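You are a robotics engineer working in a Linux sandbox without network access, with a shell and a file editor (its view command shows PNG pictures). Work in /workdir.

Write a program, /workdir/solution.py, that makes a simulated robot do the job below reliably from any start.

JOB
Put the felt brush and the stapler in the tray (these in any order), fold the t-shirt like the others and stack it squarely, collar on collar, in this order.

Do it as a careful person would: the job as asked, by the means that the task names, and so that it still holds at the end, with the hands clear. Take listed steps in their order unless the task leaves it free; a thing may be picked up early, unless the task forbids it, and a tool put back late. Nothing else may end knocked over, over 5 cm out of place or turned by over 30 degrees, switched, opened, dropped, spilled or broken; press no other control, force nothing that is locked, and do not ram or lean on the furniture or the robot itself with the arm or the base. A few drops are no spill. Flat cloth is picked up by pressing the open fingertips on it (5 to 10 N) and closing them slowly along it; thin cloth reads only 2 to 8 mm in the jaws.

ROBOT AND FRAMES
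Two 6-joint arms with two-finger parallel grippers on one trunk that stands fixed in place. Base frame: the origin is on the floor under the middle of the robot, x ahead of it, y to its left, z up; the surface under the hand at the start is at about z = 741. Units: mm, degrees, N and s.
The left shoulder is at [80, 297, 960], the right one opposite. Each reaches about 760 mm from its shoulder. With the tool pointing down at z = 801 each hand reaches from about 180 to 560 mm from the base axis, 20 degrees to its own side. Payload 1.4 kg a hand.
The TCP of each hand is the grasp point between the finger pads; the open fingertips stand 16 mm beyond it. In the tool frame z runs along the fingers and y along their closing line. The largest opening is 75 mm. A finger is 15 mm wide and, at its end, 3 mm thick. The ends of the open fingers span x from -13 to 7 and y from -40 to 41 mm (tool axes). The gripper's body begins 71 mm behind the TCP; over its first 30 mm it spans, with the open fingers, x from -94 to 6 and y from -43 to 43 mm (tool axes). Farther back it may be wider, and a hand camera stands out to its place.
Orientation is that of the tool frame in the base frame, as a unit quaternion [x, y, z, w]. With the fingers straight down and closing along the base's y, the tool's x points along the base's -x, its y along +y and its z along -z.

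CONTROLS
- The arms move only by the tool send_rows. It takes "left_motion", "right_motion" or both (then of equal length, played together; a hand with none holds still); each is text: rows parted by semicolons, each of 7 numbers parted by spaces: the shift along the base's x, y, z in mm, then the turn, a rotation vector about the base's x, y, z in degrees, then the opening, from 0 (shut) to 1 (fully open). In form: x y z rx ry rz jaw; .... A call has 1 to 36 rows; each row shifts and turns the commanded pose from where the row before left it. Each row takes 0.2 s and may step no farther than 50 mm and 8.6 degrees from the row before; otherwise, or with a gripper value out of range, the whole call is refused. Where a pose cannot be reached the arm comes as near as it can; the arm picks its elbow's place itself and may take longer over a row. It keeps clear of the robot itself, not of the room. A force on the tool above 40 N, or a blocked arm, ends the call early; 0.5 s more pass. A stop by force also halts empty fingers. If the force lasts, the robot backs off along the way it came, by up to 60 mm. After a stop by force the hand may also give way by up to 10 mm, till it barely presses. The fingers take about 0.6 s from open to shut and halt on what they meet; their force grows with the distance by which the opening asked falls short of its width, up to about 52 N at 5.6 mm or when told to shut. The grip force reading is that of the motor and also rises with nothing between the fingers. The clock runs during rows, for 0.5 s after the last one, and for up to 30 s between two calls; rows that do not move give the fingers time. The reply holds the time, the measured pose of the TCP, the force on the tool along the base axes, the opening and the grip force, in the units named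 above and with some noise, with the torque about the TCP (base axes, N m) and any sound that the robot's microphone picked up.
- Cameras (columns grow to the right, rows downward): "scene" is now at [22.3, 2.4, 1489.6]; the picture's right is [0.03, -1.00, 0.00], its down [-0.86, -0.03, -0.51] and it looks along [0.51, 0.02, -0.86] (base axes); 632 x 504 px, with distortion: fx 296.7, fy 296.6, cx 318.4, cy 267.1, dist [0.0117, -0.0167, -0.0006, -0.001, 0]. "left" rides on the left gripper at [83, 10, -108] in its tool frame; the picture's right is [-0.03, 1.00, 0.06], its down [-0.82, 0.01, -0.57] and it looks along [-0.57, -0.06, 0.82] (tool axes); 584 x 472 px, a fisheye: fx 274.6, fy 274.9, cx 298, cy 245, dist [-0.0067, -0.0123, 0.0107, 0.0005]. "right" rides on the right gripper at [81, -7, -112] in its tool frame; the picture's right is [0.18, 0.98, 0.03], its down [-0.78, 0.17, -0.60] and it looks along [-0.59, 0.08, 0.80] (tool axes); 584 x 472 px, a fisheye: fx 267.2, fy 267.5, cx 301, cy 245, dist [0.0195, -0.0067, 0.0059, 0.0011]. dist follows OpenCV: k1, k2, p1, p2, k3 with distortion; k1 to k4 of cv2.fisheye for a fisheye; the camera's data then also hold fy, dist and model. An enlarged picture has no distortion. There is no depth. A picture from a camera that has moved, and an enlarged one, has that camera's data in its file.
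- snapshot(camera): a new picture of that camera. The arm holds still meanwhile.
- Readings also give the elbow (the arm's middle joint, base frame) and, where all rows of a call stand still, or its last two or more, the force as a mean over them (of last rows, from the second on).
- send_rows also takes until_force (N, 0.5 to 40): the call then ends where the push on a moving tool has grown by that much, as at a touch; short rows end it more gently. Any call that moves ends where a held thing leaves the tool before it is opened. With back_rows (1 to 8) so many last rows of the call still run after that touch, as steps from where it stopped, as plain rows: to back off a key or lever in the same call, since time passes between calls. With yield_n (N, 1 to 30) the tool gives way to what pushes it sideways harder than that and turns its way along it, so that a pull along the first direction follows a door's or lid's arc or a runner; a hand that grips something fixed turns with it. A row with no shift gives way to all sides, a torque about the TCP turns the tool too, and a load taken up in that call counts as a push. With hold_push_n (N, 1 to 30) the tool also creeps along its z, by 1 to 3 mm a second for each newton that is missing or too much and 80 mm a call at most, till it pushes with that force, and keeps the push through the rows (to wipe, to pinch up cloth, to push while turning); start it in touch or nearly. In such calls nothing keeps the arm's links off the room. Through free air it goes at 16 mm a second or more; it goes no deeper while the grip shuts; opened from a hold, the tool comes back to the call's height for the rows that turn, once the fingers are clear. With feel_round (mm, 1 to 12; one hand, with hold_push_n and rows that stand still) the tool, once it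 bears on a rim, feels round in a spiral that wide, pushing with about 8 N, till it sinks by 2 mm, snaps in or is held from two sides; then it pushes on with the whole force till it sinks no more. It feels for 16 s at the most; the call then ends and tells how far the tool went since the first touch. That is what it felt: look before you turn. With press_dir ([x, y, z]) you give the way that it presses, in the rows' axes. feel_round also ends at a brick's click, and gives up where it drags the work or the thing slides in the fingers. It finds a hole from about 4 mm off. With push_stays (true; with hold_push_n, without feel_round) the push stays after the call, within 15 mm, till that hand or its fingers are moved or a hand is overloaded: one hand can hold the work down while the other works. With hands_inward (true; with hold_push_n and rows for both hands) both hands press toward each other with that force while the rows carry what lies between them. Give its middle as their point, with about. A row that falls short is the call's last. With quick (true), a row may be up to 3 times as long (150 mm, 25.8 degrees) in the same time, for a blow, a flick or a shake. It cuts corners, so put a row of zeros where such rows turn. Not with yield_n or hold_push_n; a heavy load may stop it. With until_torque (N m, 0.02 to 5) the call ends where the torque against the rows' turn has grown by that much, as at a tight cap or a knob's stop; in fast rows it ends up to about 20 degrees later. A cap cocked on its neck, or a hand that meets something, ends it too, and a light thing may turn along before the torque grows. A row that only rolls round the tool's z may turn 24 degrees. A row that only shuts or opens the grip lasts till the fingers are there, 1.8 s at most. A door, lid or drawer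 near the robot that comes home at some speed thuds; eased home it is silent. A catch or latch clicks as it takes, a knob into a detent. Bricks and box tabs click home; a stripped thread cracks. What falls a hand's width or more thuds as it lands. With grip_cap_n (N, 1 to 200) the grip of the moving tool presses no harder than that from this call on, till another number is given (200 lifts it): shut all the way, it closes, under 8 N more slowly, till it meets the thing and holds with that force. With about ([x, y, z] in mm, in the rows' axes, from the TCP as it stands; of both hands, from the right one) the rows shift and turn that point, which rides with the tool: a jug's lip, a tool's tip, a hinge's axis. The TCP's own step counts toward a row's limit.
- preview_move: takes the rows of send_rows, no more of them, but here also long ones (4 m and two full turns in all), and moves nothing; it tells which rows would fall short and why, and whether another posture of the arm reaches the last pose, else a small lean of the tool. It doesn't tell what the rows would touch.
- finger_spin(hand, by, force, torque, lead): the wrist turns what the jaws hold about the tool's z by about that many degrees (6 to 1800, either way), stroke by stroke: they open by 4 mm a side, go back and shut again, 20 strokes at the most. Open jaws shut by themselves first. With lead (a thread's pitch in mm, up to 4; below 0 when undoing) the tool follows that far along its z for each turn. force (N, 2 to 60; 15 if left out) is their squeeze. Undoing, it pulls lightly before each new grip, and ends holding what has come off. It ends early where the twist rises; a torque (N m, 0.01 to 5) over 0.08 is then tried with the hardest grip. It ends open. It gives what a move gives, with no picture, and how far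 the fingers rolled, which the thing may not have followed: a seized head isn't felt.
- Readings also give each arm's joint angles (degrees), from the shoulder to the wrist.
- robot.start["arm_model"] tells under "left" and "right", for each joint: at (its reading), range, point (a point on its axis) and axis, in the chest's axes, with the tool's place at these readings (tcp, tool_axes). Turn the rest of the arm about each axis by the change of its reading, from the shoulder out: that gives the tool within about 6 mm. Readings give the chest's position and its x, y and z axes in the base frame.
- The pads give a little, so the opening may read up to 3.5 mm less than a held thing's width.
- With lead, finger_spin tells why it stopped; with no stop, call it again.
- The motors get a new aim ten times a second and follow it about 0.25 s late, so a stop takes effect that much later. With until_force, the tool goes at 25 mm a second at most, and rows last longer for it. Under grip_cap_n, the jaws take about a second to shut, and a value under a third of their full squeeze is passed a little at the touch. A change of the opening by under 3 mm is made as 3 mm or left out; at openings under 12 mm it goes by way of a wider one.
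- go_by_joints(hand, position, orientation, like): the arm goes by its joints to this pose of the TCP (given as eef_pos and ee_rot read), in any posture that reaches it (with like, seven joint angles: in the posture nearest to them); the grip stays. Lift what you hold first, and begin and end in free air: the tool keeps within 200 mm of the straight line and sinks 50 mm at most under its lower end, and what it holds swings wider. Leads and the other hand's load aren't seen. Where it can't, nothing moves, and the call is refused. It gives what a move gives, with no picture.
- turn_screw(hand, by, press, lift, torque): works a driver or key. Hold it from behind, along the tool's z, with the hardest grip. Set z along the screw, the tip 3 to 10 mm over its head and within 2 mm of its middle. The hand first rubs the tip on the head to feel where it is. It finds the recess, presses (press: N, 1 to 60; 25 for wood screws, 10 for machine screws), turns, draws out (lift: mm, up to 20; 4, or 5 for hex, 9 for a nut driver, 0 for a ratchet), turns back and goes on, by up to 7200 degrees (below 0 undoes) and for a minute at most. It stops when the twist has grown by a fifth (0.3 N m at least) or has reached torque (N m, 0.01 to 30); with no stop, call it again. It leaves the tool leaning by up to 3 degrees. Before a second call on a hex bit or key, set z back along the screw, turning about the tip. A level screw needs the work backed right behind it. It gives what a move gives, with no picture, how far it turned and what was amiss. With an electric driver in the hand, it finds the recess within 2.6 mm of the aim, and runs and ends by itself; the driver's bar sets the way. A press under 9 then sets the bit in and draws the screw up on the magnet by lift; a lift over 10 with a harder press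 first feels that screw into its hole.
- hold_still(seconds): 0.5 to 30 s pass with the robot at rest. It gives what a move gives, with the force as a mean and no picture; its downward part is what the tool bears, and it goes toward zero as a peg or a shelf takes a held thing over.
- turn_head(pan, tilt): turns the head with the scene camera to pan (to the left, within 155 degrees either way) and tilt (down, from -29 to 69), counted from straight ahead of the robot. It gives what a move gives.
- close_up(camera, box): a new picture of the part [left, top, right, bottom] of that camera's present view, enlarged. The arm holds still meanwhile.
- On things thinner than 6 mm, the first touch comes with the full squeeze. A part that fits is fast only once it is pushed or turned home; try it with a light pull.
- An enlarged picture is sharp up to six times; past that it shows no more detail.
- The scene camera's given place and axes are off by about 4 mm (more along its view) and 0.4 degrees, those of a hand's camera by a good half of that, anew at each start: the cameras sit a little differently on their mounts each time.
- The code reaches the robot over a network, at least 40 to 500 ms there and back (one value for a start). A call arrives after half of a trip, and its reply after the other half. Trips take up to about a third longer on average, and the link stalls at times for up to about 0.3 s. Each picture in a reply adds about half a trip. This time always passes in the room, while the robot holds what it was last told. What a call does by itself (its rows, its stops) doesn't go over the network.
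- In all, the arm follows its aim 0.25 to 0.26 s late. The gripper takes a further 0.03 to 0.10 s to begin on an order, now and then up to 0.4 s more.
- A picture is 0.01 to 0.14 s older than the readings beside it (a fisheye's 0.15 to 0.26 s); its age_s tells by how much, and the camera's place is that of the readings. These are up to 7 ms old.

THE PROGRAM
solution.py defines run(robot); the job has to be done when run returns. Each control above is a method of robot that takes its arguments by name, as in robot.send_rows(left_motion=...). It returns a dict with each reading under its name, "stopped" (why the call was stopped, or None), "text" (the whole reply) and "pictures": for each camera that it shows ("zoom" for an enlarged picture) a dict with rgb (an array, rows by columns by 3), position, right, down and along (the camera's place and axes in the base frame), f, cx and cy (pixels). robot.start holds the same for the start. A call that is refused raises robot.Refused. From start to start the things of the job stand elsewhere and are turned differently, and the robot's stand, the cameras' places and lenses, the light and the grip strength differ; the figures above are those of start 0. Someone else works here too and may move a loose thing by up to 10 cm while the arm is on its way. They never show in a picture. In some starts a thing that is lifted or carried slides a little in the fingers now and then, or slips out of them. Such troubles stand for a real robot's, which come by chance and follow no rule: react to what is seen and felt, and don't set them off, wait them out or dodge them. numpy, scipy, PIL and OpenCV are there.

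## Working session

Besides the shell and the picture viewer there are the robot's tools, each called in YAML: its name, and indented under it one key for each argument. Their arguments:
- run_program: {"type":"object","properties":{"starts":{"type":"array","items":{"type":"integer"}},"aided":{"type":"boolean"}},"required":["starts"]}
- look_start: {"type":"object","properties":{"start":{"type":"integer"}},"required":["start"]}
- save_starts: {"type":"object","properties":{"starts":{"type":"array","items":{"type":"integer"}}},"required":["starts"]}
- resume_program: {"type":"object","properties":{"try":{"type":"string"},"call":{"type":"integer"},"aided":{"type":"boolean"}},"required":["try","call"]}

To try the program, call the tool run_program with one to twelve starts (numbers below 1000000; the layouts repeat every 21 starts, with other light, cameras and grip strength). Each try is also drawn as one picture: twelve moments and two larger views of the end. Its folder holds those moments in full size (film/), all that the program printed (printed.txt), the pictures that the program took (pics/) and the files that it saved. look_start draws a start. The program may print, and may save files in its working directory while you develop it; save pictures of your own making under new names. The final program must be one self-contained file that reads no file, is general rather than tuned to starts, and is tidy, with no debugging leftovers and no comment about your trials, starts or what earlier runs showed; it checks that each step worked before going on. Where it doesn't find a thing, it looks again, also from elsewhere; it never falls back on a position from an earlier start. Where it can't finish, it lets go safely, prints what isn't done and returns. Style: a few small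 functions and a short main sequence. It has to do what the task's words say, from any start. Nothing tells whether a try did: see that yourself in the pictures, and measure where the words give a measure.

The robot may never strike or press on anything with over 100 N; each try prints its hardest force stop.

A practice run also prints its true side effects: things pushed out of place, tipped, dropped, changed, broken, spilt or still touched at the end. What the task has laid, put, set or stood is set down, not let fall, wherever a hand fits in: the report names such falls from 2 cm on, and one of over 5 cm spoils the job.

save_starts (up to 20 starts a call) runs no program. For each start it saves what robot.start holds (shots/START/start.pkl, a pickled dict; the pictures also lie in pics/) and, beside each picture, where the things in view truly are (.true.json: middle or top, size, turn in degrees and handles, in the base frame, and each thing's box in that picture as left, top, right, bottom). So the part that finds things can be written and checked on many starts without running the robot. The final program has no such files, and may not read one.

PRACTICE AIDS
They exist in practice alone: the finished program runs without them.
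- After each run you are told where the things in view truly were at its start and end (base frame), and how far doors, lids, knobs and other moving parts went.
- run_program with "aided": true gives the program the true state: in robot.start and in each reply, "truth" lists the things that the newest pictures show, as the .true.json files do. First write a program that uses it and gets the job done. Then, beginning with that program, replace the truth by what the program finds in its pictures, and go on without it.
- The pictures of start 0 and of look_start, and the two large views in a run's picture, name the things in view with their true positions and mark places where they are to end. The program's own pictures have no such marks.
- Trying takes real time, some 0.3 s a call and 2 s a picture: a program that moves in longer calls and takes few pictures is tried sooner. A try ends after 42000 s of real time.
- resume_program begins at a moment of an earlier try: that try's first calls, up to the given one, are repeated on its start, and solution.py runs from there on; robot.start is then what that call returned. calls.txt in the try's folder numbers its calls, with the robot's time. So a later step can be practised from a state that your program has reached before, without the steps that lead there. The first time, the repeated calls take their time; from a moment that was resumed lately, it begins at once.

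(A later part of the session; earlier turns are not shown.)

View /workdir/tmp/m0.png

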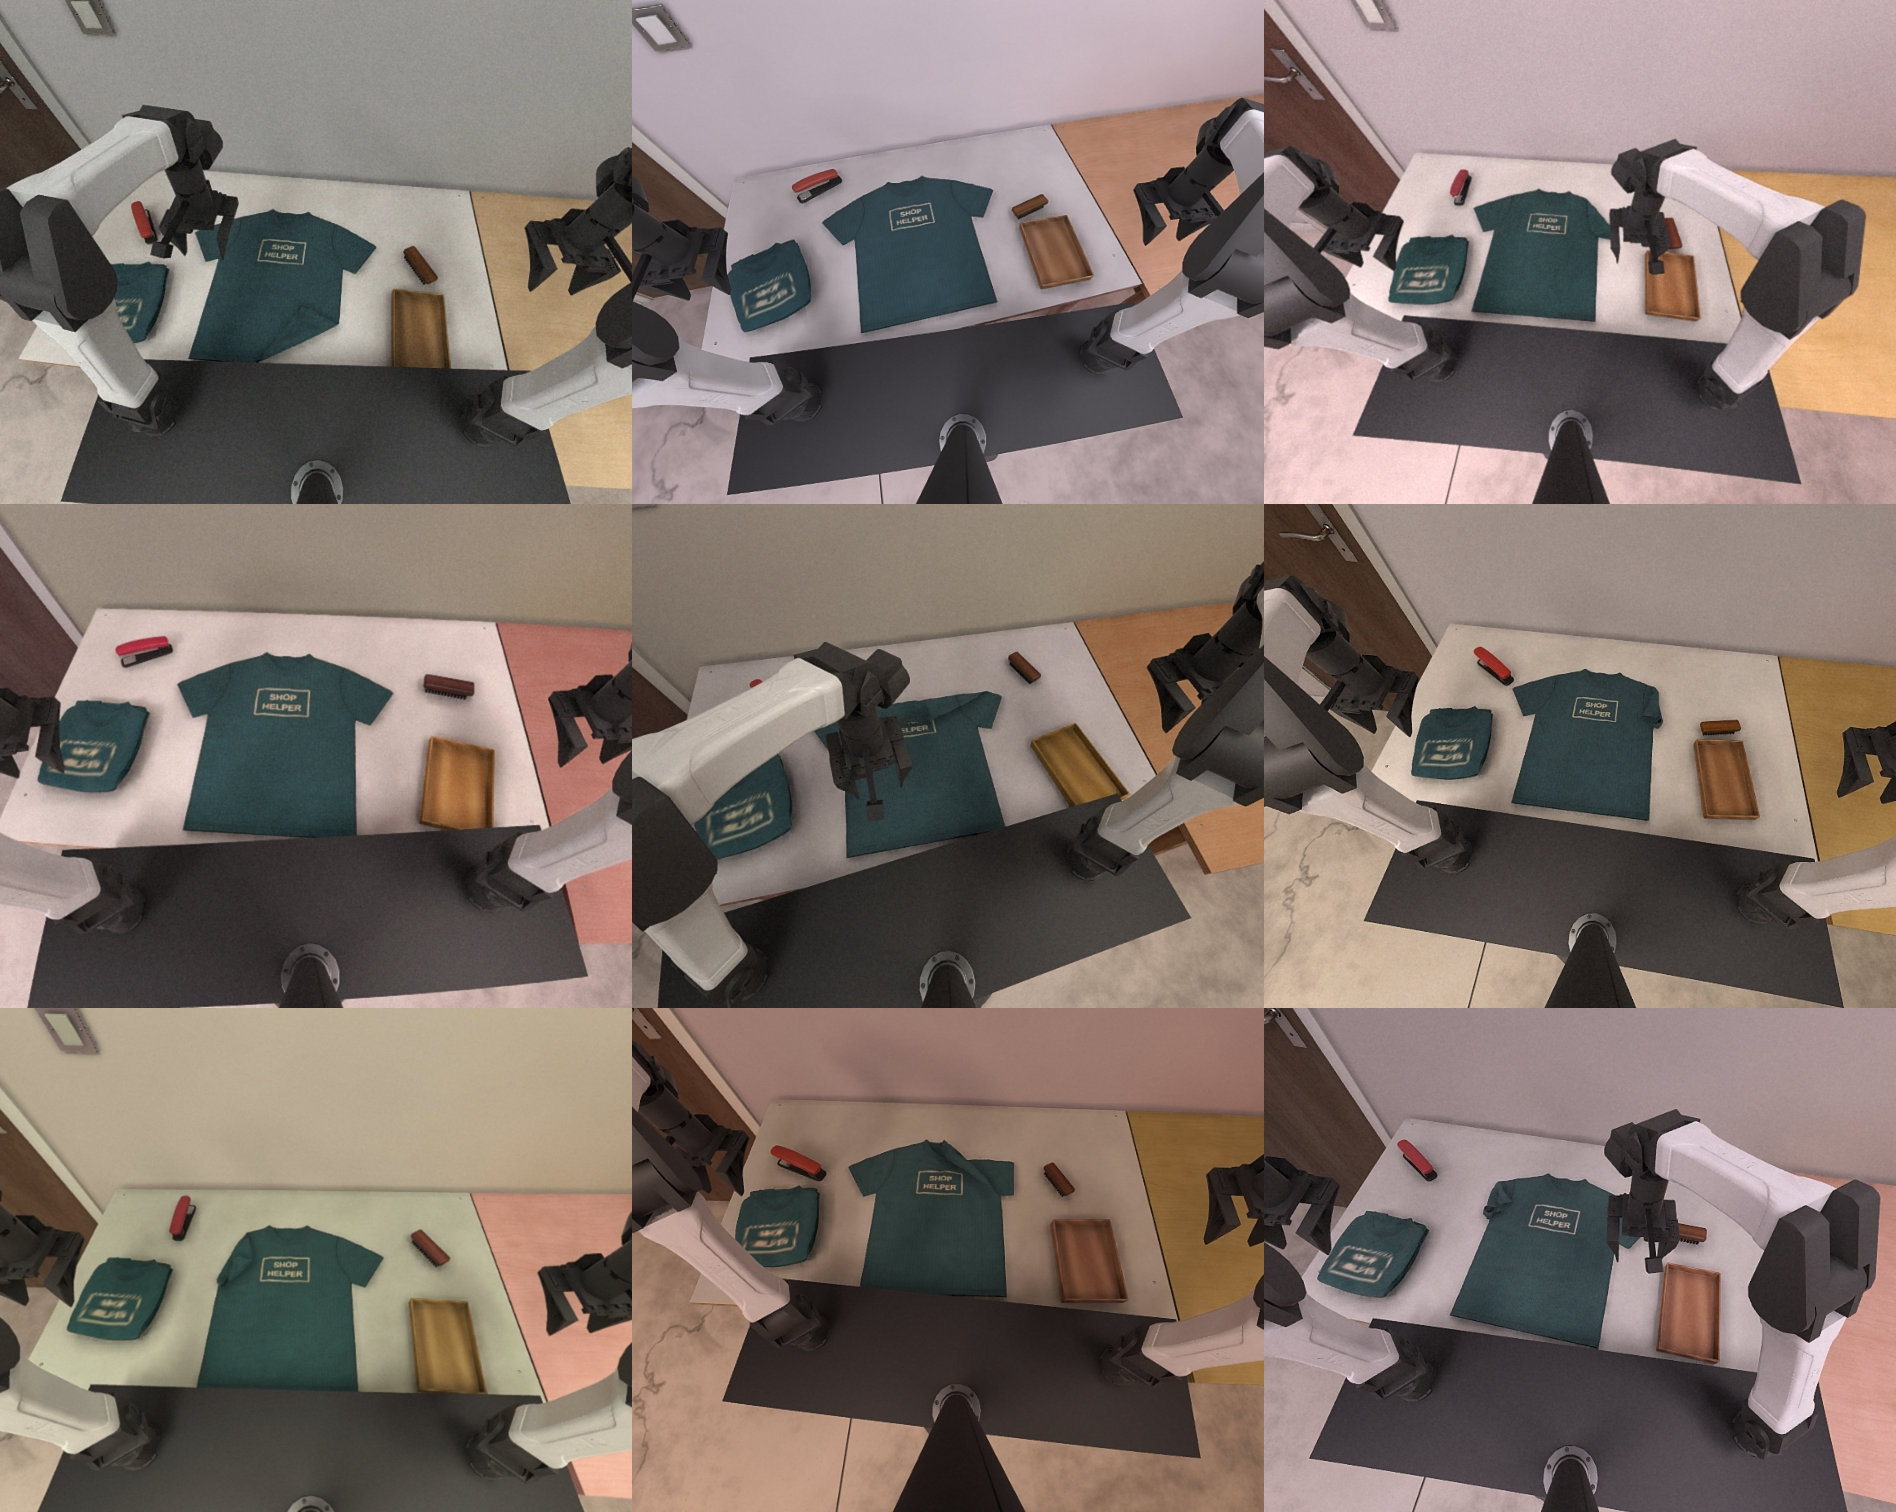

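View /workdir/tmp/m1.png

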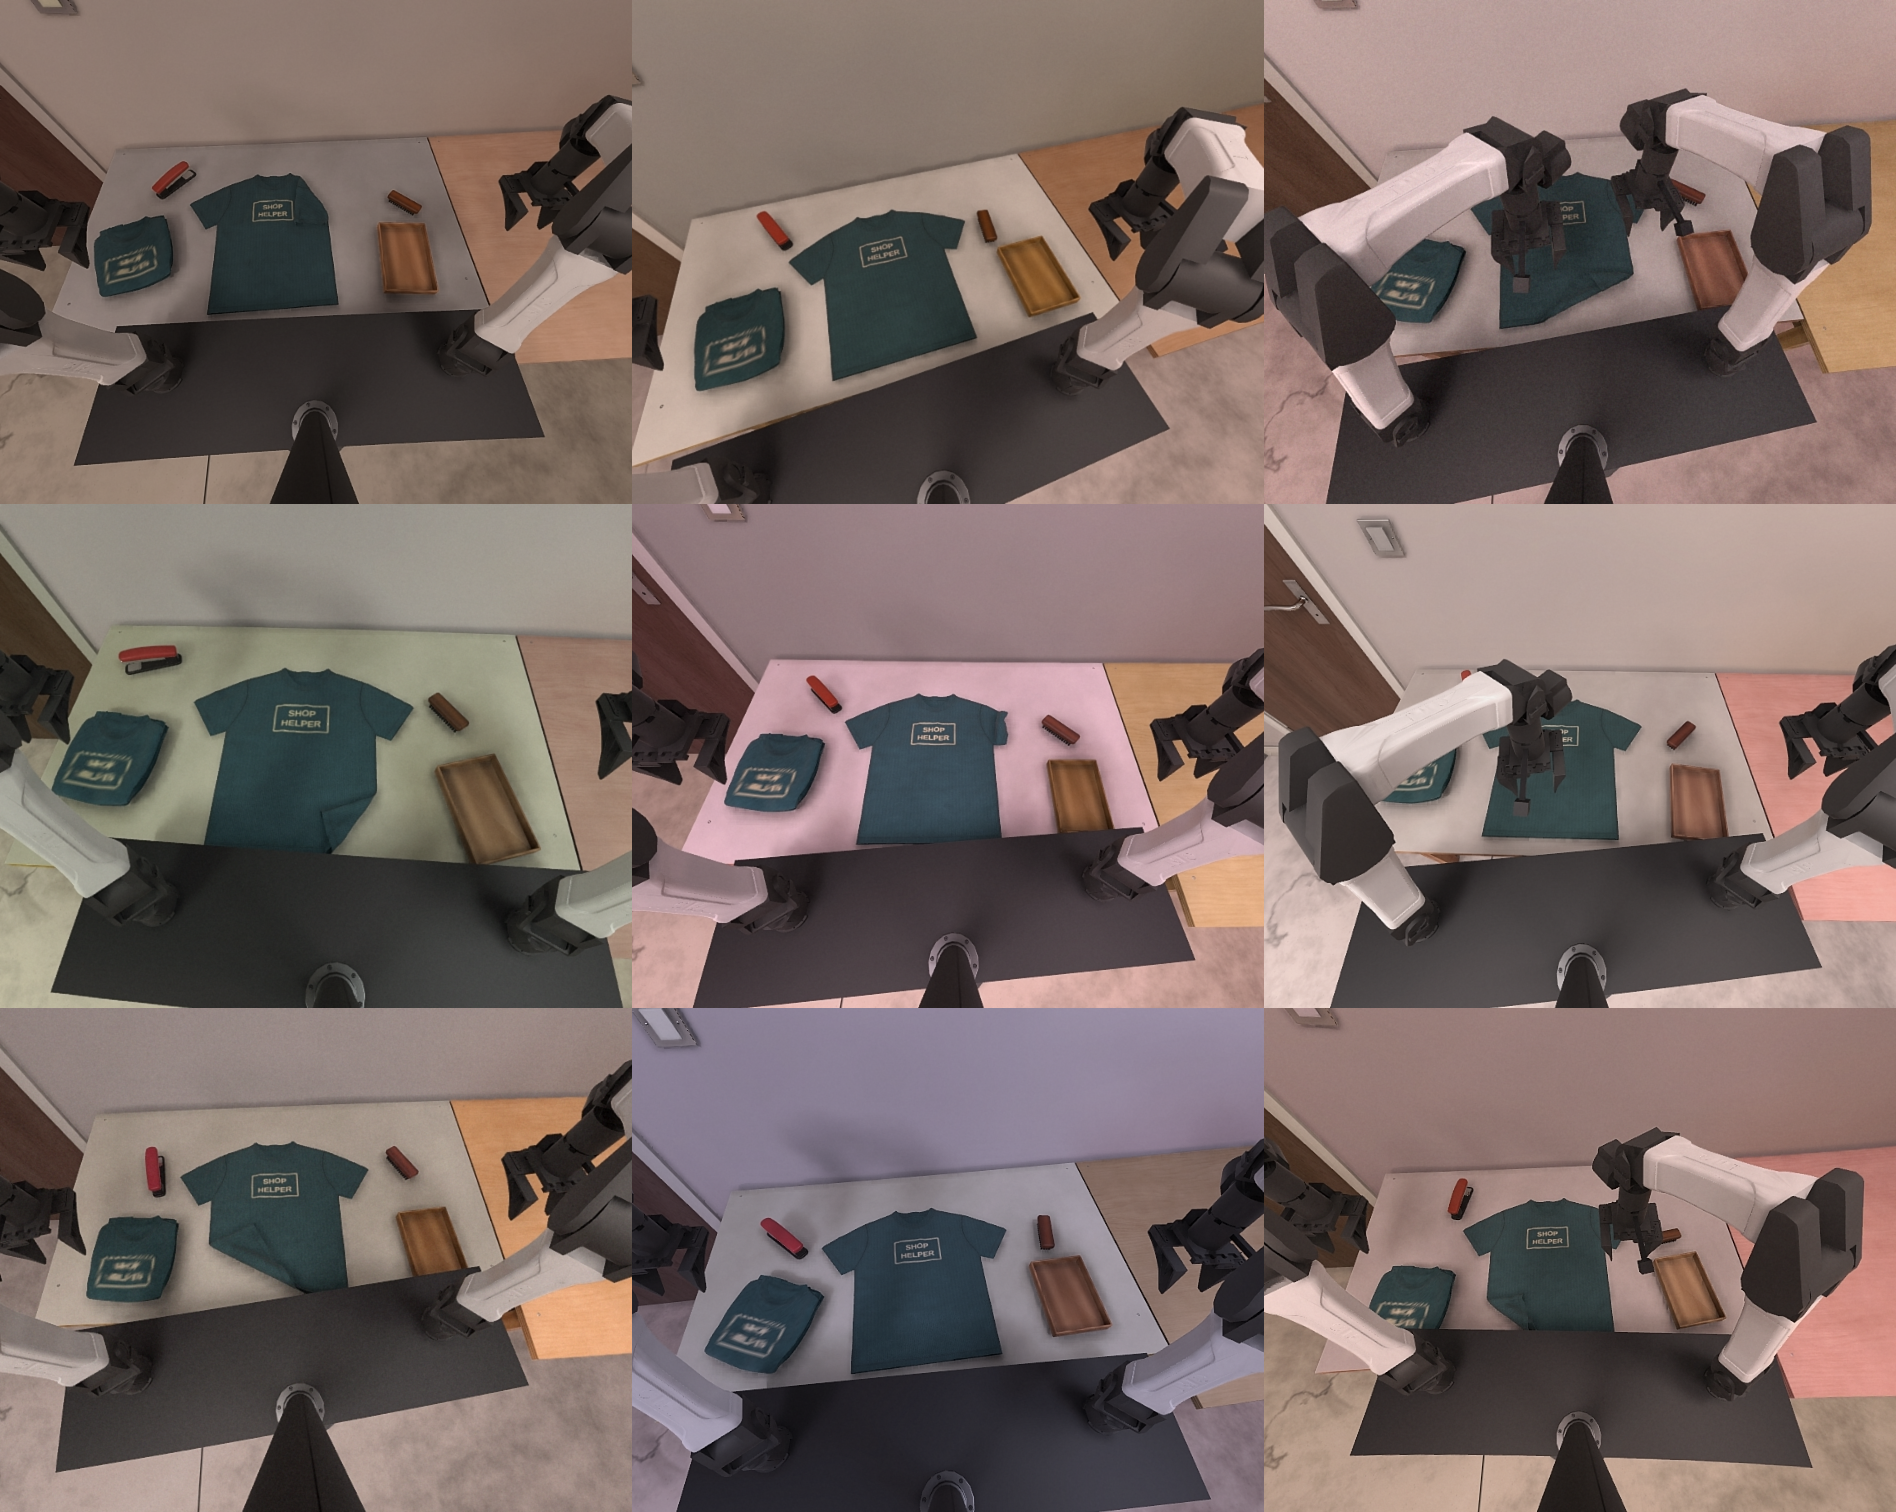

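```bash
cd /workdir; cat > tmp/tr.py <<'E'
import json,glob
for s in range(40):
    T={}
    for c in ['scene','left','right']:
        for t in json.load(open(f'shots/{s}/pics/000_{c}.true.json'))['things']:
            k=t['name']+('_top' if 'top' in t else '')
            if k=='folded t-shirt': k+=str(t['centre'][2])
            T[k]=t
    print('==',s)
    for k,t in sorted(T.items()):
        if k=='t-shirt':
            print('  shirt c',t['centre'],'own',t['own_corners'],'neck',t['neck'],'open',t['lies_open'],'top',t['top_z'])
        elif k in('stapler arm','tray_top'): pass
        else: print('  ',k,t['centre'],t['size'],t['yaw'],t.get('tilt'),t.get('foot_top_z'))
E
python3 tmp/tr.py | sed 's/\.0//g' | head -170
```

```text
== 0
   felt brush [469, -278, 758] [123, 39, 35] 26 0 [741, 776]
   folded t-shirt751 [343, 537, 751] [215, 244, 21] -88 0 [739, 763]
   folded t-shirt772 [331, 526, 772] [215, 244, 21] -85 0 [762, 782]
   stapler [596, 554, 756] [144, 36, 31] -151 0 [741, 772]
  shirt c [444, 127, 744] own [[192, 322, 743], [333, 53, 763], [549, -156, 743], [585, 391, 743]] neck [663, 110, 743] open 0.98 top 765
   tray [276, -249, 756] [135, 213, 30] -96 0 [741, 771]
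== 1
   felt brush [534, -300, 761] [121, 38, 34] -70 0 [744, 779]
   folded t-shirt755 [391, 490, 755] [215, 244, 21] -70 0 [743, 766]
   folded t-shirt775 [382, 477, 775] [215, 244, 21] -68 0 [765, 786]
   stapler [725, 380, 761] [158, 40, 34] -60 0 [744, 778]
  shirt c [488, 68, 747] own [[213, 228, 746], [245, -136, 747], [638, -194, 747], [590, 353, 747]] neck [711, 88, 746] open 1 top 752
   tray [372, -333, 758] [151, 212, 28] -87 0 [744, 773]
== 2
   felt brush [531, -294, 765] [121, 38, 34] 9 0 [748, 783]
   folded t-shirt759 [344, 479, 759] [215, 244, 21] -84 0 [747, 771]
   folded t-shirt779 [333, 468, 779] [215, 244, 21] -82 0 [769, 790]
   stapler [674, 476, 764] [150, 38, 32] 3 0 [748, 780]
  shirt c [471, 135, 751] own [[213, 314, 750], [214, -48, 750], [516, -34, 767], [600, 406, 750]] neck [694, 130, 750] open 0.99 top 776
   tray [347, -273, 763] [149, 207, 28] -93 0 [748, 777]
== 3
   felt brush [545, -384, 766] [126, 40, 36] 74 0 [748, 784]
   folded t-shirt758 [435, 480, 758] [215, 244, 21] -100 0 [747, 770]
   folded t-shirt779 [426, 479, 779] [215, 244, 21] -97 0 [769, 790]
   stapler [709, 410, 763] [142, 36, 30] -69 0 [748, 779]
  shirt c [456, 47, 750] own [[217, 256, 750], [179, -107, 751], [553, -240, 751], [612, 306, 751]] neck [679, 23, 750] open 1 top 755
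   tray [282, -345, 761] [146, 208, 27] -108 0 [748, 775]
== 4
   felt brush [629, -444, 754] [118, 37, 33] -163 0 [737, 770]
   folded t-shirt747 [428, 369, 747] [215, 244, 21] -84 0 [735, 759]
   folded t-shirt768 [416, 357, 768] [215, 244, 21] -82 0 [758, 778]
   stapler [701, 285, 753] [151, 38, 32] -154 0 [737, 769]
  shirt c [455, -59, 741] own [[226, 151, 739], [185, -212, 740], [564, -340, 742], [625, 191, 741]] neck [538, -72, 743] open 0.88 top 765
   tray [278, -442, 751] [139, 228, 27] -83 0 [737, 764]
== 5
   felt brush [533, -296, 756] [115, 37, 33] -78 0 [739, 772]
   folded t-shirt750 [381, 479, 750] [215, 244, 21] -82 0 [738, 762]
   folded t-shirt770 [370, 466, 770] [215, 244, 21] -79 0 [760, 781]
   stapler [663, 438, 756] [160, 41, 34] -123 0 [739, 774]
  shirt c [480, 81, 742] own [[220, 258, 741], [225, -106, 741], [552, -114, 757], [606, 353, 741]] neck [704, 79, 741] open 1 top 772
   tray [371, -302, 754] [135, 225, 29] -84 0 [739, 768]
== 6
   felt brush [582, -325, 762] [128, 40, 36] -147 0 [744, 780]
   folded t-shirt754 [414, 501, 754] [215, 244, 21] -96 0 [742, 766]
   folded t-shirt775 [405, 501, 775] [215, 244, 21] -93 0 [764, 785]
   stapler [679, 411, 759] [146, 37, 31] 176 0 [744, 775]
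  shirt c [435, 77, 747] own [[178, 264, 745], [179, -100, 746], [567, -188, 745], [539, 217, 765]] neck [660, 87, 745] open 0.97 top 774
   tray [299, -313, 757] [147, 230, 26] -93 0 [744, 770]
== 7
   felt brush [557, -233, 762] [112, 35, 32] -146 0 [746, 778]
   folded t-shirt756 [338, 530, 756] [215, 244, 21] -80 0 [744, 768]
   folded t-shirt777 [327, 517, 777] [215, 244, 21] -78 0 [767, 788]
   stapler [529, 526, 763] [159, 40, 34] -107 0 [746, 780]
  shirt c [445, 108, 750] own [[176, 267, 748], [202, -98, 748], [622, -94, 747], [558, 382, 748]] neck [652, 122, 771] open 0.96 top 802
   tray [318, -298, 761] [155, 220, 30] -84 0 [746, 776]
== 8
   felt brush [532, -222, 750] [130, 41, 37] 85 0 [732, 769]
   folded t-shirt742 [363, 572, 742] [215, 244, 21] -98 0 [730, 754]
   folded t-shirt763 [354, 572, 763] [215, 244, 21] -95 0 [753, 773]
   stapler [679, 580, 748] [154, 39, 33] -128 0 [732, 765]
  shirt c [464, 131, 735] own [[222, 335, 734], [193, -29, 735], [574, -146, 734], [568, 284, 761]] neck [686, 119, 734] open 1 top 769
   tray [312, -240, 746] [135, 225, 28] -95 0 [732, 760]
== 9
   felt brush [551, -324, 749] [114, 36, 32] 50 0 [733, 766]
   folded t-shirt744 [406, 526, 744] [215, 244, 21] -73 0 [732, 755]
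   folded t-shirt764 [398, 513, 764] [215, 244, 21] -70 0 [754, 775]
   stapler [675, 454, 749] [151, 38, 32] 138 0 [733, 766]
  shirt c [469, 120, 736] own [[210, 284, 735], [220, -76, 736], [500, 38, 752], [592, 387, 734]] neck [696, 117, 735] open 0.95 top 757
   tray [355, -290, 748] [147, 226, 29] -94 0 [733, 762]
== 10
   felt brush [543, -346, 757] [122, 39, 34] 172 0 [740, 774]
   folded t-shirt750 [427, 391, 750] [215, 244, 21] -90 0 [738, 762]
   folded t-shirt771 [414, 384, 771] [215, 244, 21] -87 0 [760, 781]
   stapler [739, 298, 756] [152, 39, 32] -154 0 [740, 772]
  shirt c [489, -9, 742] own [[236, 182, 741], [223, -182, 743], [606, -288, 742], [625, 261, 742]] neck [713, -17, 741] open 1 top 747
   tray [339, -413, 755] [150, 223, 30] -92 0 [740, 770]
== 11
   felt brush [554, -428, 751] [121, 38, 34] 47 0 [734, 768]
   folded t-shirt744 [416, 366, 744] [215, 244, 21] -112 0 [732, 756]
   folded t-shirt765 [406, 369, 765] [215, 244, 21] -110 0 [755, 775]
   stapler [730, 327, 751] [158, 40, 34] -168 0 [734, 768]
  shirt c [484, -37, 737] own [[236, 162, 736], [281, -108, 758], [582, -322, 736], [630, 224, 736]] neck [701, -58, 736] open 0.97 top 761
   tray [291, -425, 748] [154, 217, 29] -94 0 [734, 763]
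== 12
   felt brush [549, -239, 761] [115, 36, 33] 39 0 [745, 777]
   folded t-shirt755 [379, 545, 755] [215, 244, 21] -96 0 [743, 767]
   folded t-shirt776 [370, 547, 776] [215, 244, 21] -93 0 [765, 786]
   stapler [668, 548, 761] [153, 39, 33] -70 0 [745, 777]
  shirt c [443, 119, 747] own [[175, 290, 746], [273, 50, 761], [578, -152, 747], [558, 396, 747]] neck [665, 126, 746] open 1 top 763
   tray [307, -300, 760] [143, 227, 30] -73 0 [745, 775]
== 13
   felt brush [494, -365, 762] [120, 38, 34] -139 0 [745, 779]
   folded t-shirt755 [426, 454, 755] [215, 244, 21] -100 0 [743, 767]
   folded t-shirt776 [417, 454, 776] [215, 244, 21] -97 0 [766, 786]
   stapler [687, 368, 760] [146, 37, 31] -141 0 [745, 776]
  shirt c [447, 28, 748] own [[201, 227, 747], [176, -137, 748], [574, -206, 758], [594, 290, 747]] neck [669, 9, 747] open 1 top 779
   tray [284, -362, 758] [137, 208, 26] -95 0 [745, 771]
== 14
   felt brush [513, -377, 754] [120, 38, 34] -51 0 [737, 771]
   stapler [782, 330, 754] [158, 40, 34] -162 0 [737, 771]
  shirt c [487, 31, 739] own [[249, 241, 739], [208, -121, 740], [582, -256, 740], [644, 290, 740]] neck [709, 6, 739] open 1 top 744
   tray [288, -357, 751] [142, 217, 28] -104 0 [737, 765]
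== 15
   felt brush [532, -401, 755] [116, 37, 33] 22 0 [738, 771]
   folded t-shirt749 [361, 368, 749] [215, 244, 21] -100 0 [737, 761]
   folded t-shirt769 [352, 367, 769] [215, 244, 21] -98 0 [759, 780]
   stapler [616, 319, 754] [149, 38, 32] -177 0 [738, 770]
  shirt c [457, -16, 742] own [[405, 54, 757], [172, -158, 742], [545, -299, 741], [609, 246, 741]] neck [674, -38, 740] open 0.95 top 770
   tray [265, -404, 752] [135, 205, 28] -92 0 [738, 766]
== 16
   felt brush [566, -353, 754] [120, 38, 34] -7 0 [737, 771]
   folded t-shirt748 [357, 422, 748] [215, 244, 21] -113 0 [736, 759]
   folded t-shirt768 [347, 418, 768] [215, 244, 21] -110 0 [758, 779]
   stapler [605, 424, 754] [158, 40, 34] -133 0 [737, 771]
  shirt c [469, 34, 740] own [[203, 206, 739], [217, -158, 740], [607, -235, 740], [585, 313, 740]] neck [693, 43, 739] open 1 top 745
   tray [359, -362, 751] [148, 215, 28] -86 0 [737, 765]
== 17
   felt brush [496, -263, 751] [113, 36, 32] -75 0 [735, 767]
   folded t-shirt745 [267, 477, 745] [215, 244, 21] -94 0 [733, 757]
   folded t-shirt766 [257, 479, 766] [215, 244, 21] -92 0 [756, 776]
   stapler [639, 417, 750] [146, 37, 31] 172 0 [735, 766]
  shirt c [427, 102, 738] own [[294, 167, 750], [178, -96, 737], [571, -161, 738], [530, 387, 737]] neck [648, 120, 736] open 1 top 767
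   tray [321, -313, 749] [135, 217, 29] -78 0 [735, 763]
== 18
   felt brush [574, -305, 760] [111, 35, 31] 167 0 [745, 776]
   folded t-shirt755 [503, 477, 755] [215, 244, 21] -107 0 [743, 767]
   folded t-shirt776 [494, 483, 776] [215, 244, 21] -105 0 [765, 786]
   stapler [681, 455, 760] [147, 37, 31] -112 0 [745, 776]
  shirt c [501, 53, 748] own [[367, 83, 762], [222, -97, 747], [598, -228, 747], [651, 318, 747]] neck [722, 36, 746] open 0.97 top 780
   tray [340, -326, 759] [136, 217, 30] -95 0 [745, 774]
== 19
   felt brush [597, -272, 757] [118, 37, 33] 92 0 [740, 774]
   folded t-shirt750 [330, 467, 750] [215, 244, 21] -93 0 [739, 762]
   folded t-shirt771 [321, 465, 771] [215, 244, 21] -90 0 [761, 782]
   stapler [512, 428, 756] [150, 38, 32] -79 0 [740, 772]
  shirt c [436, 60, 744] own [[367, 157, 759], [172, -119, 745], [560, -211, 742], [554, 338, 743]] neck [654, 64, 742] open 0.95 top 768
   tray [294, -349, 754] [146, 212, 27] -77 0 [740, 767]
== 20
   felt brush [577, -383, 759] [119, 38, 34] 130 0 [742, 776]
   folded t-shirt752 [325, 345, 752] [215, 244, 21] -86 0 [740, 764]
   folded t-shirt773 [313, 334, 773] [215, 244, 21] -83 0 [763, 783]
   stapler [532, 402, 758] [151, 38, 32] -103 0 [742, 774]
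  shirt c [444, -33, 744] own [[185, 150, 744], [246, -142, 757], [569, -308, 744], [573, 240, 744]] neck [668, -35, 744] open 1 top 760
   tray [294, -423, 756] [143, 221, 29] -95 0 [742, 771]
== 21
   felt brush [469, -277, 758] [123, 39, 35] 26 0 [741, 776]
   folded t-shirt751 [343, 537, 751] [215, 244, 21] -88 0 [739, 763]
   folded t-shirt772 [331, 526, 772] [215, 244, 21] -85 0 [762, 782]
   stapler [596, 554, 756] [144, 36, 31] -151 0 [741, 772]
  shirt c [444, 127, 744] own [[192, 322, 743], [333, 53, 763], [549, -156, 743], [585, 391, 743]] neck [663, 110, 743] open 0.98 top 765
   tray [276, -249, 756] [135, 213, 30] -96 0 [741, 771]
== 22
   felt brush [534, -300, 761] [121, 38, 34] -70 0 [744, 779]
   folded t-shirt755 [391, 490, 755] [215, 244, 21] -70 0 [743, 766]
   folded t-shirt775 [382, 477, 775] [215, 244, 21] -68 0 [765, 786]
   stapler [725, 380, 761] [158, 40, 34] -60 0 [744, 778]
  shirt c [488, 68, 747] own [[213, 228, 746], [245, -136, 747], [638, -194, 747], [590, 353, 747]] neck [711, 88, 746] open 1 top 752
   tray [372, -333, 758] [151, 212, 28] -87 0 [744, 773]
== 23
   felt brush [531, -294, 765] [121, 38, 34] 9 0 [748, 783]
   folded t-shirt759 [344, 479, 759] [215, 244, 21] -84 0 [747, 771]
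   folded t-shirt779 [333, 468, 779] [215, 244, 21] -82 0 [769, 790]
   stapler [674, 476, 764] [150, 38, 32] 3 0 [748, 780]
  shirt c [471, 135, 751] own [[213, 314, 750], [214, -48, 750], [516, -34, 767], [600, 406, 750]] neck [694, 130, 750] open 0.99 top 776
   tray [347, -273, 763] [149, 207, 28] -93 0 [748, 777]
== 24
   felt brush [545, -384, 766] [126, 40, 36] 74 0 [748, 784]
   folded t-shirt758 [435, 480, 758] [215, 244, 21] -100 0 [747, 770]
   folded t-shirt779 [426, 479, 779] [215, 244, 21] -97 0 [769, 790]
```

View /workdir/tmp/m2.png

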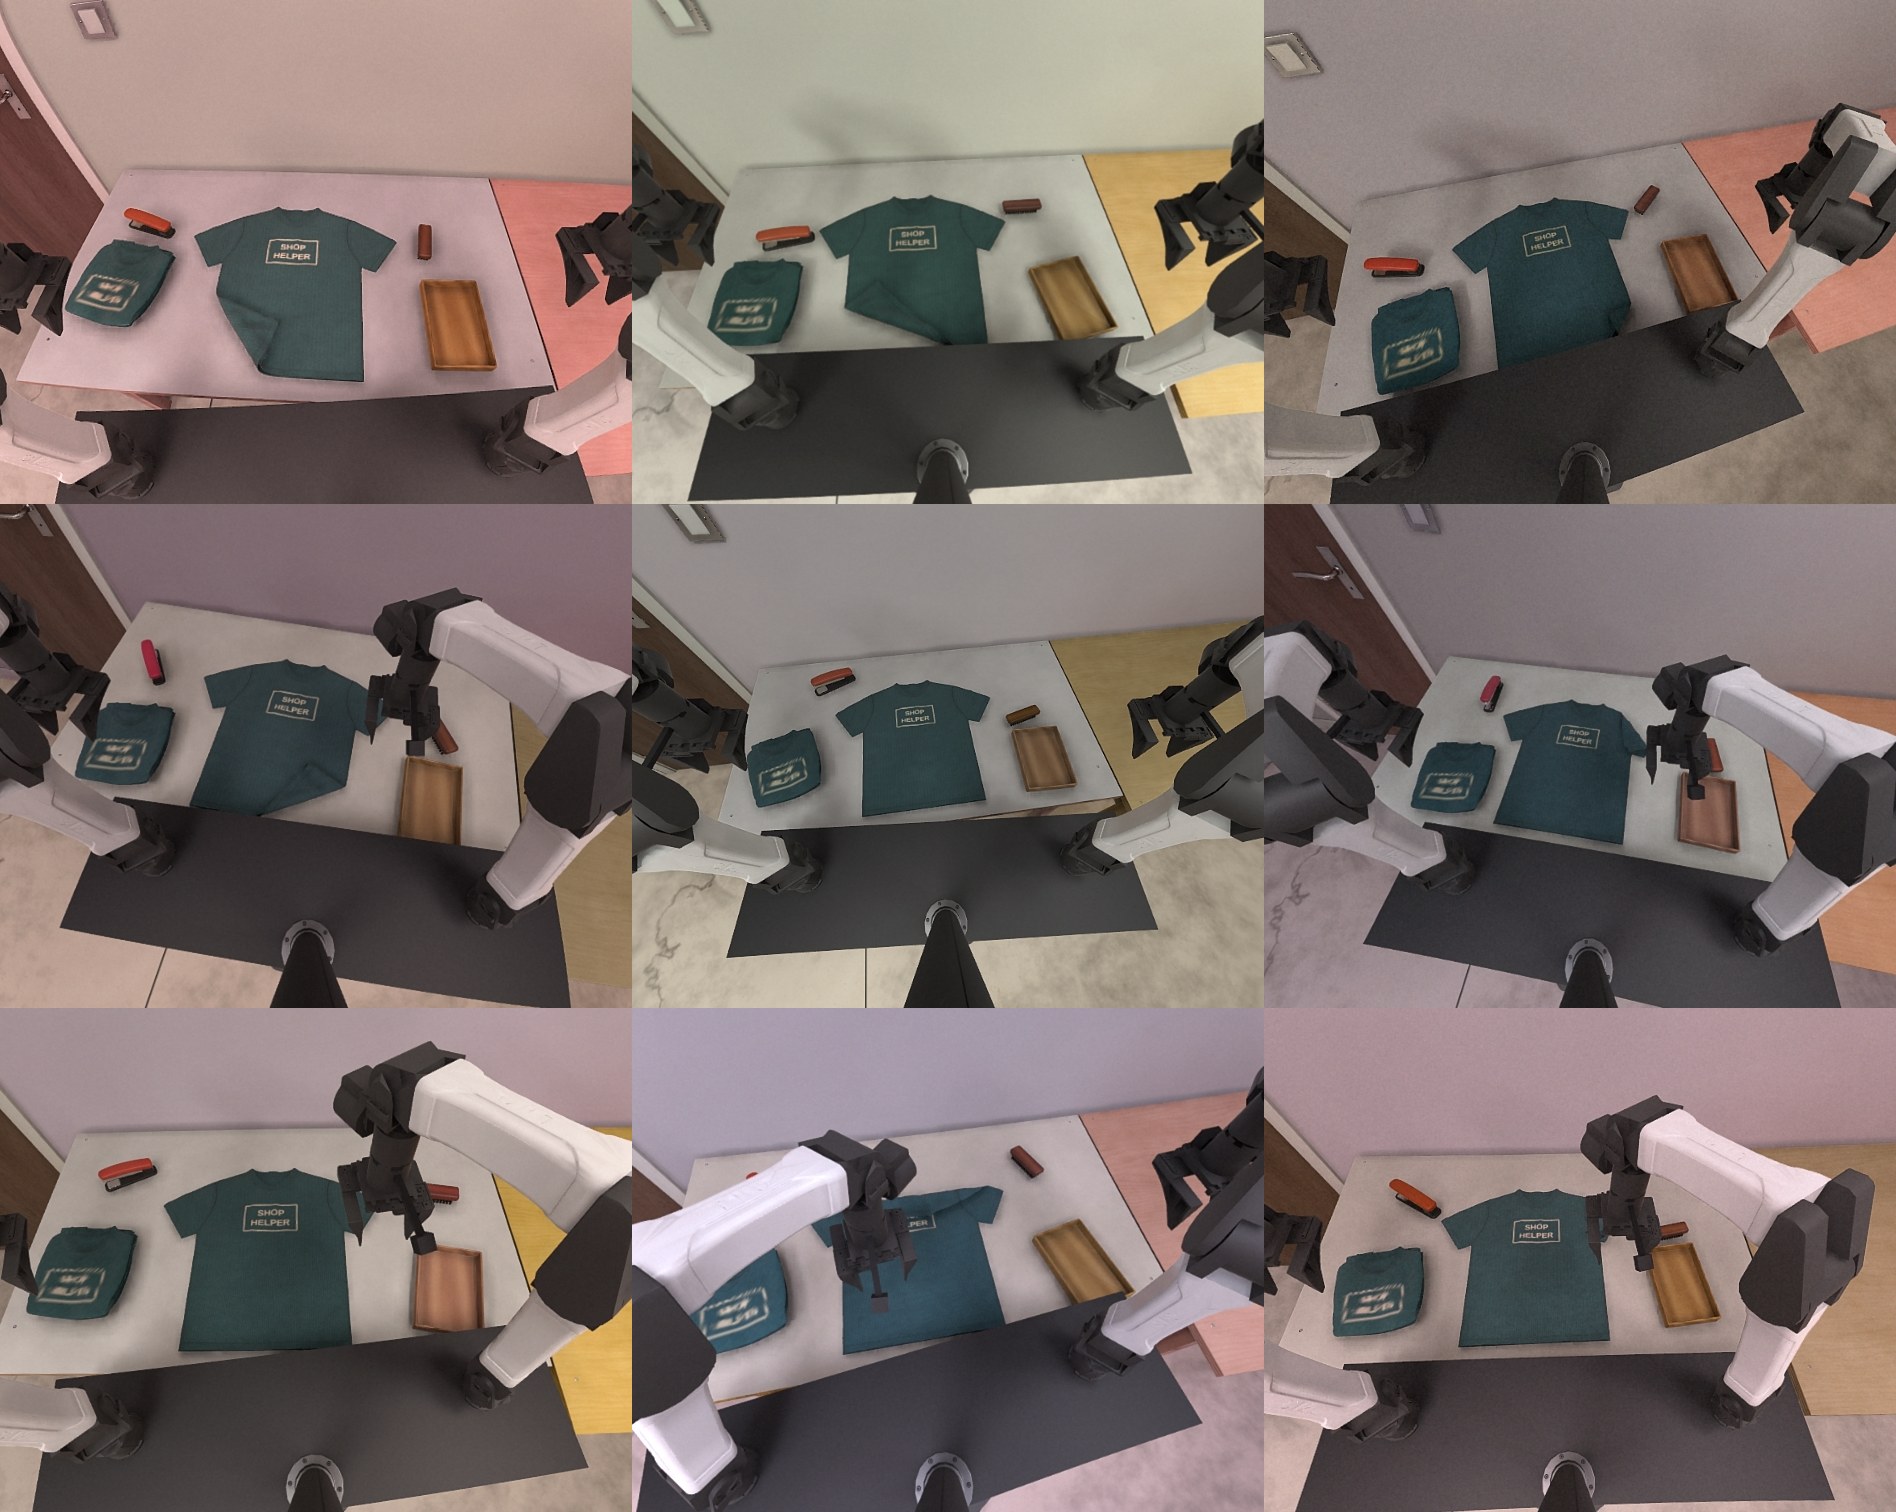

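```bash
cd /workdir; cat > solution.py <<'E'
import numpy as np, time, os
from scipy.spatial.transform import Rotation as Rot
def show(tag,r,h):
    print(tag,'t',r['t'],r[h+'_eef_pos'],r[h+'_ee_rot'],'F',r[h+'_force'],'w',r[h+'_width'],r[h+'_grip_force'],'stop',r['stopped'],list(r['pictures']),'real %.1f'%(time.time()-T0),flush=True)
def rows(d,rv,j,n):
    return ';'.join(' '.join('%.3f'%v for v in [*(np.array(d)/n),*(np.array(rv)/n),j]) for _ in range(n))
def run(robot):
    global T0
    T0=time.time()
    print(os.getcwd(), [m for m in dir(robot) if not m.startswith('_')])
    r=robot.turn_head(pan=0,tilt=62); show('head',r,'left'); print(r['text'])
    r=robot.snapshot(camera='scene'); print(r.keys()); print(time.time()-T0)
    r=robot.close_up(camera='scene',box=[230,150,370,260]); print({k:(v if k!='rgb' else v.shape) for k,v in r['pictures']['zoom'].items()})
    r=robot.close_up(camera='scene',box=[80,215,220,335]); print(time.time()-T0)
    p=np.array(robot.start['left_eef_pos'])
    tgt=np.array([300,190,830.])
    r=robot.send_rows(left_motion=rows(tgt-p,[0,0,0],0.6,10)); show('go',r,'left'); print(r['text'])
    r=robot.send_rows(left_motion=rows([0,0,0],[0,0,0],0.6,2)); show('zero',r,'left')
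    r=robot.send_rows(left_motion=rows([0,0,-50],[0,0,0],0.6,5)); show('down',r,'left')
    r=robot.send_rows(left_motion=rows([0,0,-40],[0,0,0],0.6,10),until_force=6); show('touch',r,'left'); print(r['text'])
    r=robot.send_rows(left_motion=rows([0,0,0],[0,0,0],0.6,5),hold_push_n=7); show('push',r,'left'); print(r['text'])
    robot.snapshot(camera='left')
    r=robot.send_rows(left_motion=';'.join('0 0 0 0 0 0 %.2f'%j for j in np.linspace(.54,0,10)),hold_push_n=7); show('close',r,'left'); print(r['text'])
    robot.snapshot(camera='left')
    r=robot.send_rows(left_motion=rows([0,0,100],[0,0,0],0,8)); show('lift',r,'left')
    robot.snapshot(camera='left'); robot.snapshot(camera='scene')
    r=robot.send_rows(left_motion=rows([100,-200,150],[0,0,0],0,12)); show('lift',r,'left')
    robot.snapshot(camera='left'); robot.snapshot(camera='scene')
    r=robot.preview_move(right_motion='0 400 -230 0 0 0 1; -50 0 0 0 0 0 1; -30 0 0 0 0 0 1;-30 0 0 0 0 0 1;-30 0 0 0 0 0 1'); print(r)
E
```

```text
(no output)
```

run_program:
  starts: [1]
  aided: true

```text
start 1: the program ran to its end; ended at 25 s after 19 calls; force stops 0; side effects: shop tee is still touched; picture: runs/004_start1/film.png
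truly, at the start (base frame, mm): felt brush middle [534.0, -300.0, 761.0], turned -70.0 degrees; tray top [372.0, -333.0, 749.0], turned 93.0 degrees; stapler middle [725.0, 380.0, 761.0], turned -60.0 degrees; t-shirt middle [488.0, 68.0, 747.0], its own corners (two of the hem, then the upper outer ends) [[213.0, 228.0, 746.0], [245.0, -136.0, 747.0], [638.0, -194.0, 747.0], [590.0, 353.0, 747.0]], the middle of its top edge [711.0, 88.0, 746.0], 100% lying open; folded t-shirt middle [382.0, 477.0, 775.0], turned -68.0 degrees; folded t-shirt middle [391.0, 490.0, 755.0], turned -70.0 degrees; tray middle [372.0, -333.0, 758.0], turned -87.0 degrees
truly, at the end (base frame, mm): felt brush middle [534.0, -300.0, 761.0], turned -70.0 degrees; tray top [372.0, -333.0, 749.0], turned 93.0 degrees; stapler middle [725.0, 380.0, 761.0], turned -60.0 degrees; t-shirt middle [471.0, 35.0, 786.0], its own corners (two of the hem, then the upper outer ends) [[298.0, 49.0, 923.0], [216.0, -74.0, 747.0], [606.0, -179.0, 747.0], [434.0, 226.0, 746.0]], the middle of its top edge [687.0, 101.0, 746.0], 62% lying open; tray middle [372.0, -333.0, 758.0], turned -87.0 degrees
0.0, 1.0, 0.0], [-0.0001, 0.0, 1.0]]
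head pan, tilt: [-0.1, 62.0]
close t 19.1 [302.1, 185.0, 762.2] [-0.002, 1.0, -0.004, -0.002] F [-0.1, -0.8, 9.7] w 4.3 12.0 stop None [] real 119.8
t: 19.1
left_eef_pos: [302.1, 185.0, 762.2]
left_ee_rot: [-0.002, 1.0, -0.004, -0.002]
left_force: [-0.1, -0.8, 9.7]
left_mean force: [-0.71, -0.21, 9.6]
left_moment: [-0.01, -0.04, 0.01]
left_width: 4.3
left_grip_force: 12.0
left_joint angles: [21.6, 27.8, 0.0, 125.1, 27.0, 89.5, 21.8]
left_elbow: [192.9, 247.1, 1192.9]
right_eef_pos: [253.8, -473.4, 990.6]
right_ee_rot: [0.001, 1.0, -0.006, 0.001]
right_force: [0.2, -0.2, -0.1]
right_mean force: [0.01, -0.08, -0.01]
right_moment: [0.01, -0.01, 0.0]
right_width: 74.9
right_grip_force: 0.0
right_joint angles: [-35.8, 4.3, 0.0, 97.7, 77.4, 90.5, -35.7]
right_elbow: [92.0, -322.9, 1223.1]
left joints allow a turn about the tool's z of: [150.0, -100.0]
chest position: [-0.2, -0.1, 960.0]
chest axes: [[1.0, 0.0, 0.0001], [0.0, 1.0, 0.0001], [-0.0001, -0.0001, 1.0]]
head pan, tilt: [-0.1, 62.0]
lift t 21.6 [299.3, 188.2, 848.1] [-0.001, 1.0, 0.003, -0.004] F [1.1, 0.2, -1.0] w 4.0 10.1 stop None [] real 142.2
lift t 24.6 [374.2, 37.5, 964.6] [0.0, 1.0, 0.002, -0.002] F [-2.0, 0.9, -1.5] w 4.0 9.6 stop None [] real 165.9
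{'stopped': None, 'text': "right hand would fall short: row 4, 5 (row 4: the arm would meet the robot's body; short by 27.0 mm and 0.0 degrees; no clear posture reaches the last pose from here)", 'right hand would fall short': "row 4, 5 (row 4: the arm would meet the robot's body; short by 27.0 mm and 0.0 degrees; no clear posture reaches the last pose from here)", 'truth': [{'name': 'felt brush', 'centre': [534.0, -300.0, 761.0], 'size': [121.0, 38.0, 34.0], 'yaw': -70.0, 'tilt': 0, 'foot_top_z': [744.0, 779.0]}, {'name': 'tray', 'top': [372.0, -333.0, 749.0], 'size': [136.0, 198.0], 'yaw': 93.0}, {'name': 'stapler', 'centre': [725.0, 380.0, 761.0], 'size': [158.0, 40.0, 34.0], 'yaw': -60.0, 'tilt': 0, 'foot_top_z': [744.0, 778.0]}, {'name': 't-shirt', 'centre': [472.0, 35.0, 786.0], 'corners': [[216.0, -74.0, 747.0], [596.0, -186.0, 747.0], [671.0, 160.0, 746.0], [422.0, 223.0, 746.0]], 'top_z': 965.0, 'own_corners': [[298.0, 49.0, 923.0], [216.0, -74.0, 747.0], [606.0, -179.0, 747.0], [434.0, 226.0, 746.0]], 'lies_open': 0.62, 'neck': [687.0, 101.0, 746.0]}, {'name': 'tray', 'centre': [372.0, -333.0, 758.0], 'size': [151.0, 212.0, 28.0], 'yaw': -87.0, 'tilt': 0, 'foot_top_z': [744.0, 773.0]}], 'pictures': {}}
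```

```bash
cd /workdir; ls -R runs/004_start1 | head -70; cat runs/004_start1/calls.txt | cut -c1-150; grep -v -E '^(right_|chest|head pan|left_elbow|left_joint|left_moment)' runs/004_start1/printed.txt | cut -c1-600 | head -70
```

```text
runs/004_start1:
calls.txt
film
film.png
pics
printed.txt
solution.py

runs/004_start1/film:
00_0s.png
01_1s.png
02_1s.png
03_7s.png
04_7s.png
05_19s.png
06_19s.png
07_22s.png
08_22s.png
09_25s.png
10_25s.png
11_25s.png

runs/004_start1/pics:
000_left.json
000_left.png
000_right.json
000_right.png
000_scene.json
000_scene.png
002_scene.json
002_scene.png
003_zoom.json
003_zoom.png
004_zoom.json
004_zoom.png
011_left.json
011_left.png
014_left.json
014_left.png
016_left.json
016_left.png
017_scene.json
017_scene.png
019_left.json
019_left.png
020_scene.json
020_scene.png
1 1.2 s turn_head
2 1.3 s snapshot
3 1.6 s close_up
4 1.7 s close_up
5 4.4 s send_rows
6 5.6 s send_rows
7 7.2 s send_rows
8 9.3 s send_rows
9 10.9 s send_rows
10 11.1 s snapshot
11 19.1 s send_rows
12 19.3 s snapshot
13 21.6 s send_rows
14 21.7 s snapshot
15 21.9 s snapshot
16 24.6 s send_rows
17 24.8 s snapshot
18 24.9 s snapshot
19 25.1 s preview_move
/workdir/runs/004_start1 ['Refused', 'start']
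head t 1.2 [268.3, 451.0, 991.7] [-0.002, 1.0, 0.007, 0.0] F [0.7, 0.3, 0.2] w 74.9 0.0 stop None [] real 0.7
t: 1.2
left_eef_pos: [268.3, 451.0, 991.7]
left_ee_rot: [-0.002, 1.0, 0.007, 0.0]
left_force: [0.7, 0.3, 0.2]
left_width: 74.9
left_grip_force: 0.0
dict_keys(['stopped', 'text', 'taken', 'truth', 'pictures'])
1.2908680438995361
{'position': array([ 1.8800e+01, -1.0000e-01,  1.4861e+03]), 'right': array([-0.0014, -1.    ,  0.    ]), 'down': array([-0.8833,  0.0012, -0.4687]), 'along': array([ 4.687e-01, -6.000e-04, -8.833e-01]), 'f': 1276.4, 'cx': 454.7, 'cy': 466.3, 'age_s': 0.048, 'rgb': (504, 632, 3)}
2.2613987922668457
go t 4.4 [297.8, 188.8, 830.3] [-0.001, 1.0, 0.002, -0.003] F [-1.6, 1.3, 0.4] w 44.9 0.1 stop None [] real 3.9
t: 4.4
left_eef_pos: [297.8, 188.8, 830.3]
left_ee_rot: [-0.001, 1.0, 0.002, -0.003]
left_force: [-1.6, 1.3, 0.4]
left_width: 44.9
left_grip_force: 0.1
left joints allow a turn about the tool's z of: [150.0, -100.0]
zero t 5.6 [297.8, 189.0, 830.4] [-0.001, 1.0, 0.002, -0.003] F [-0.5, 0.8, 0.2] w 44.9 0.1 stop None [] real 4.6
down t 7.2 [299.6, 188.2, 781.8] [-0.001, 1.0, 0.001, -0.001] F [-0.2, -0.6, 1.0] w 44.9 0.0 stop None [] real 5.7
touch t 9.3 [300.2, 188.0, 764.5] [-0.001, 1.0, 0.003, -0.001] F [-1.4, 1.8, 2.1] w 44.9 0.2 stop stopped in row 7 (left hand): the force on the tool changed by as much as was asked; the commanded pose now lies on the row's line, as far along as the tool got [] real 15.8
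t: 9.3
left_eef_pos: [300.2, 188.0, 764.5]
left_ee_rot: [-0.001, 1.0, 0.003, -0.001]
left_force: [-1.4, 1.8, 2.1]
left_width: 44.9
left_grip_force: 0.2
left joints allow a turn about the tool's z of: [150.0, -100.0]
stopped in row 7 (left hand): the force on the tool changed by as much as was asked; the commanded pose now lies on the row's line, as far along as the tool got
push t 10.9 [300.8, 188.3, 762.6] [-0.001, 1.0, 0.002, -0.001] F [-0.8, 1.2, 7.4] w 44.9 0.1 stop None [] real 32.2
t: 10.9
left_eef_pos: [300.8, 188.3, 762.6]
left_ee_rot: [-0.001, 1.0, 0.002, -0.001]
left_force: [-0.8, 1.2, 7.4]
left_mean force: [-0.97, 0.53, 6.79]
left_width: 44.9
left_grip_force: 0.1
left joints allow a turn about the tool's z of: [150.0, -100.0]
close t 19.1 [302.1, 185.0, 762.2] [-0.002, 1.0, -0.004, -0.002] F [-0.1, -0.8, 9.7] w 4.3 12.0 stop None [] real 119.8
t: 19.1
left_eef_pos: [302.1, 185.0, 762.2]
left_ee_rot: [-0.002, 1.0, -0.004, -0.002]
left_force: [-0.1, -0.8, 9.7]
left_mean force: [-0.71, -0.21, 9.6]
left_width: 4.3
left_grip_force: 12.0
left joints allow a turn about the tool's z of: [150.0, -100.0]
lift t 21.6 [299.3, 188.2, 848.1] [-0.001, 1.0, 0.003, -0.004] F [1.1, 0.2, -1.0] w 4.0 10.1 stop None [] real 142.2
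lift t 24.6 [374.2, 37.5, 964.6] [0.0, 1.0, 0.002, -0.002] F [-2.0, 0.9, -1.5] w 4.0 9.6 stop None [] real 165.9
{'stopped': None, 'text': "right hand would fall short: row 4, 5 (row 4: the arm would meet the robot's body; short by 27.0 mm and 0.0 degrees; no clear posture reaches the last pose from here)", 'right hand would fall short': "row 4, 5 (row 4: the arm would meet the robot's body; short by 27.0 mm and 0.0 degrees; no clear posture reaches the last pose from here)", 'truth': [{'name': 'felt brush', 'centre': [534.0, -300.0, 761.0], 'size': [121.0, 38.0, 34.0], 'yaw': -70.0, 'tilt': 0, 'foot_top_z': [744.0, 779.0]}, {'name': 'tray', 'top': [372.0, -333.0, 749.0], 'size': [136.0, 198.0], 'yaw': 9
```

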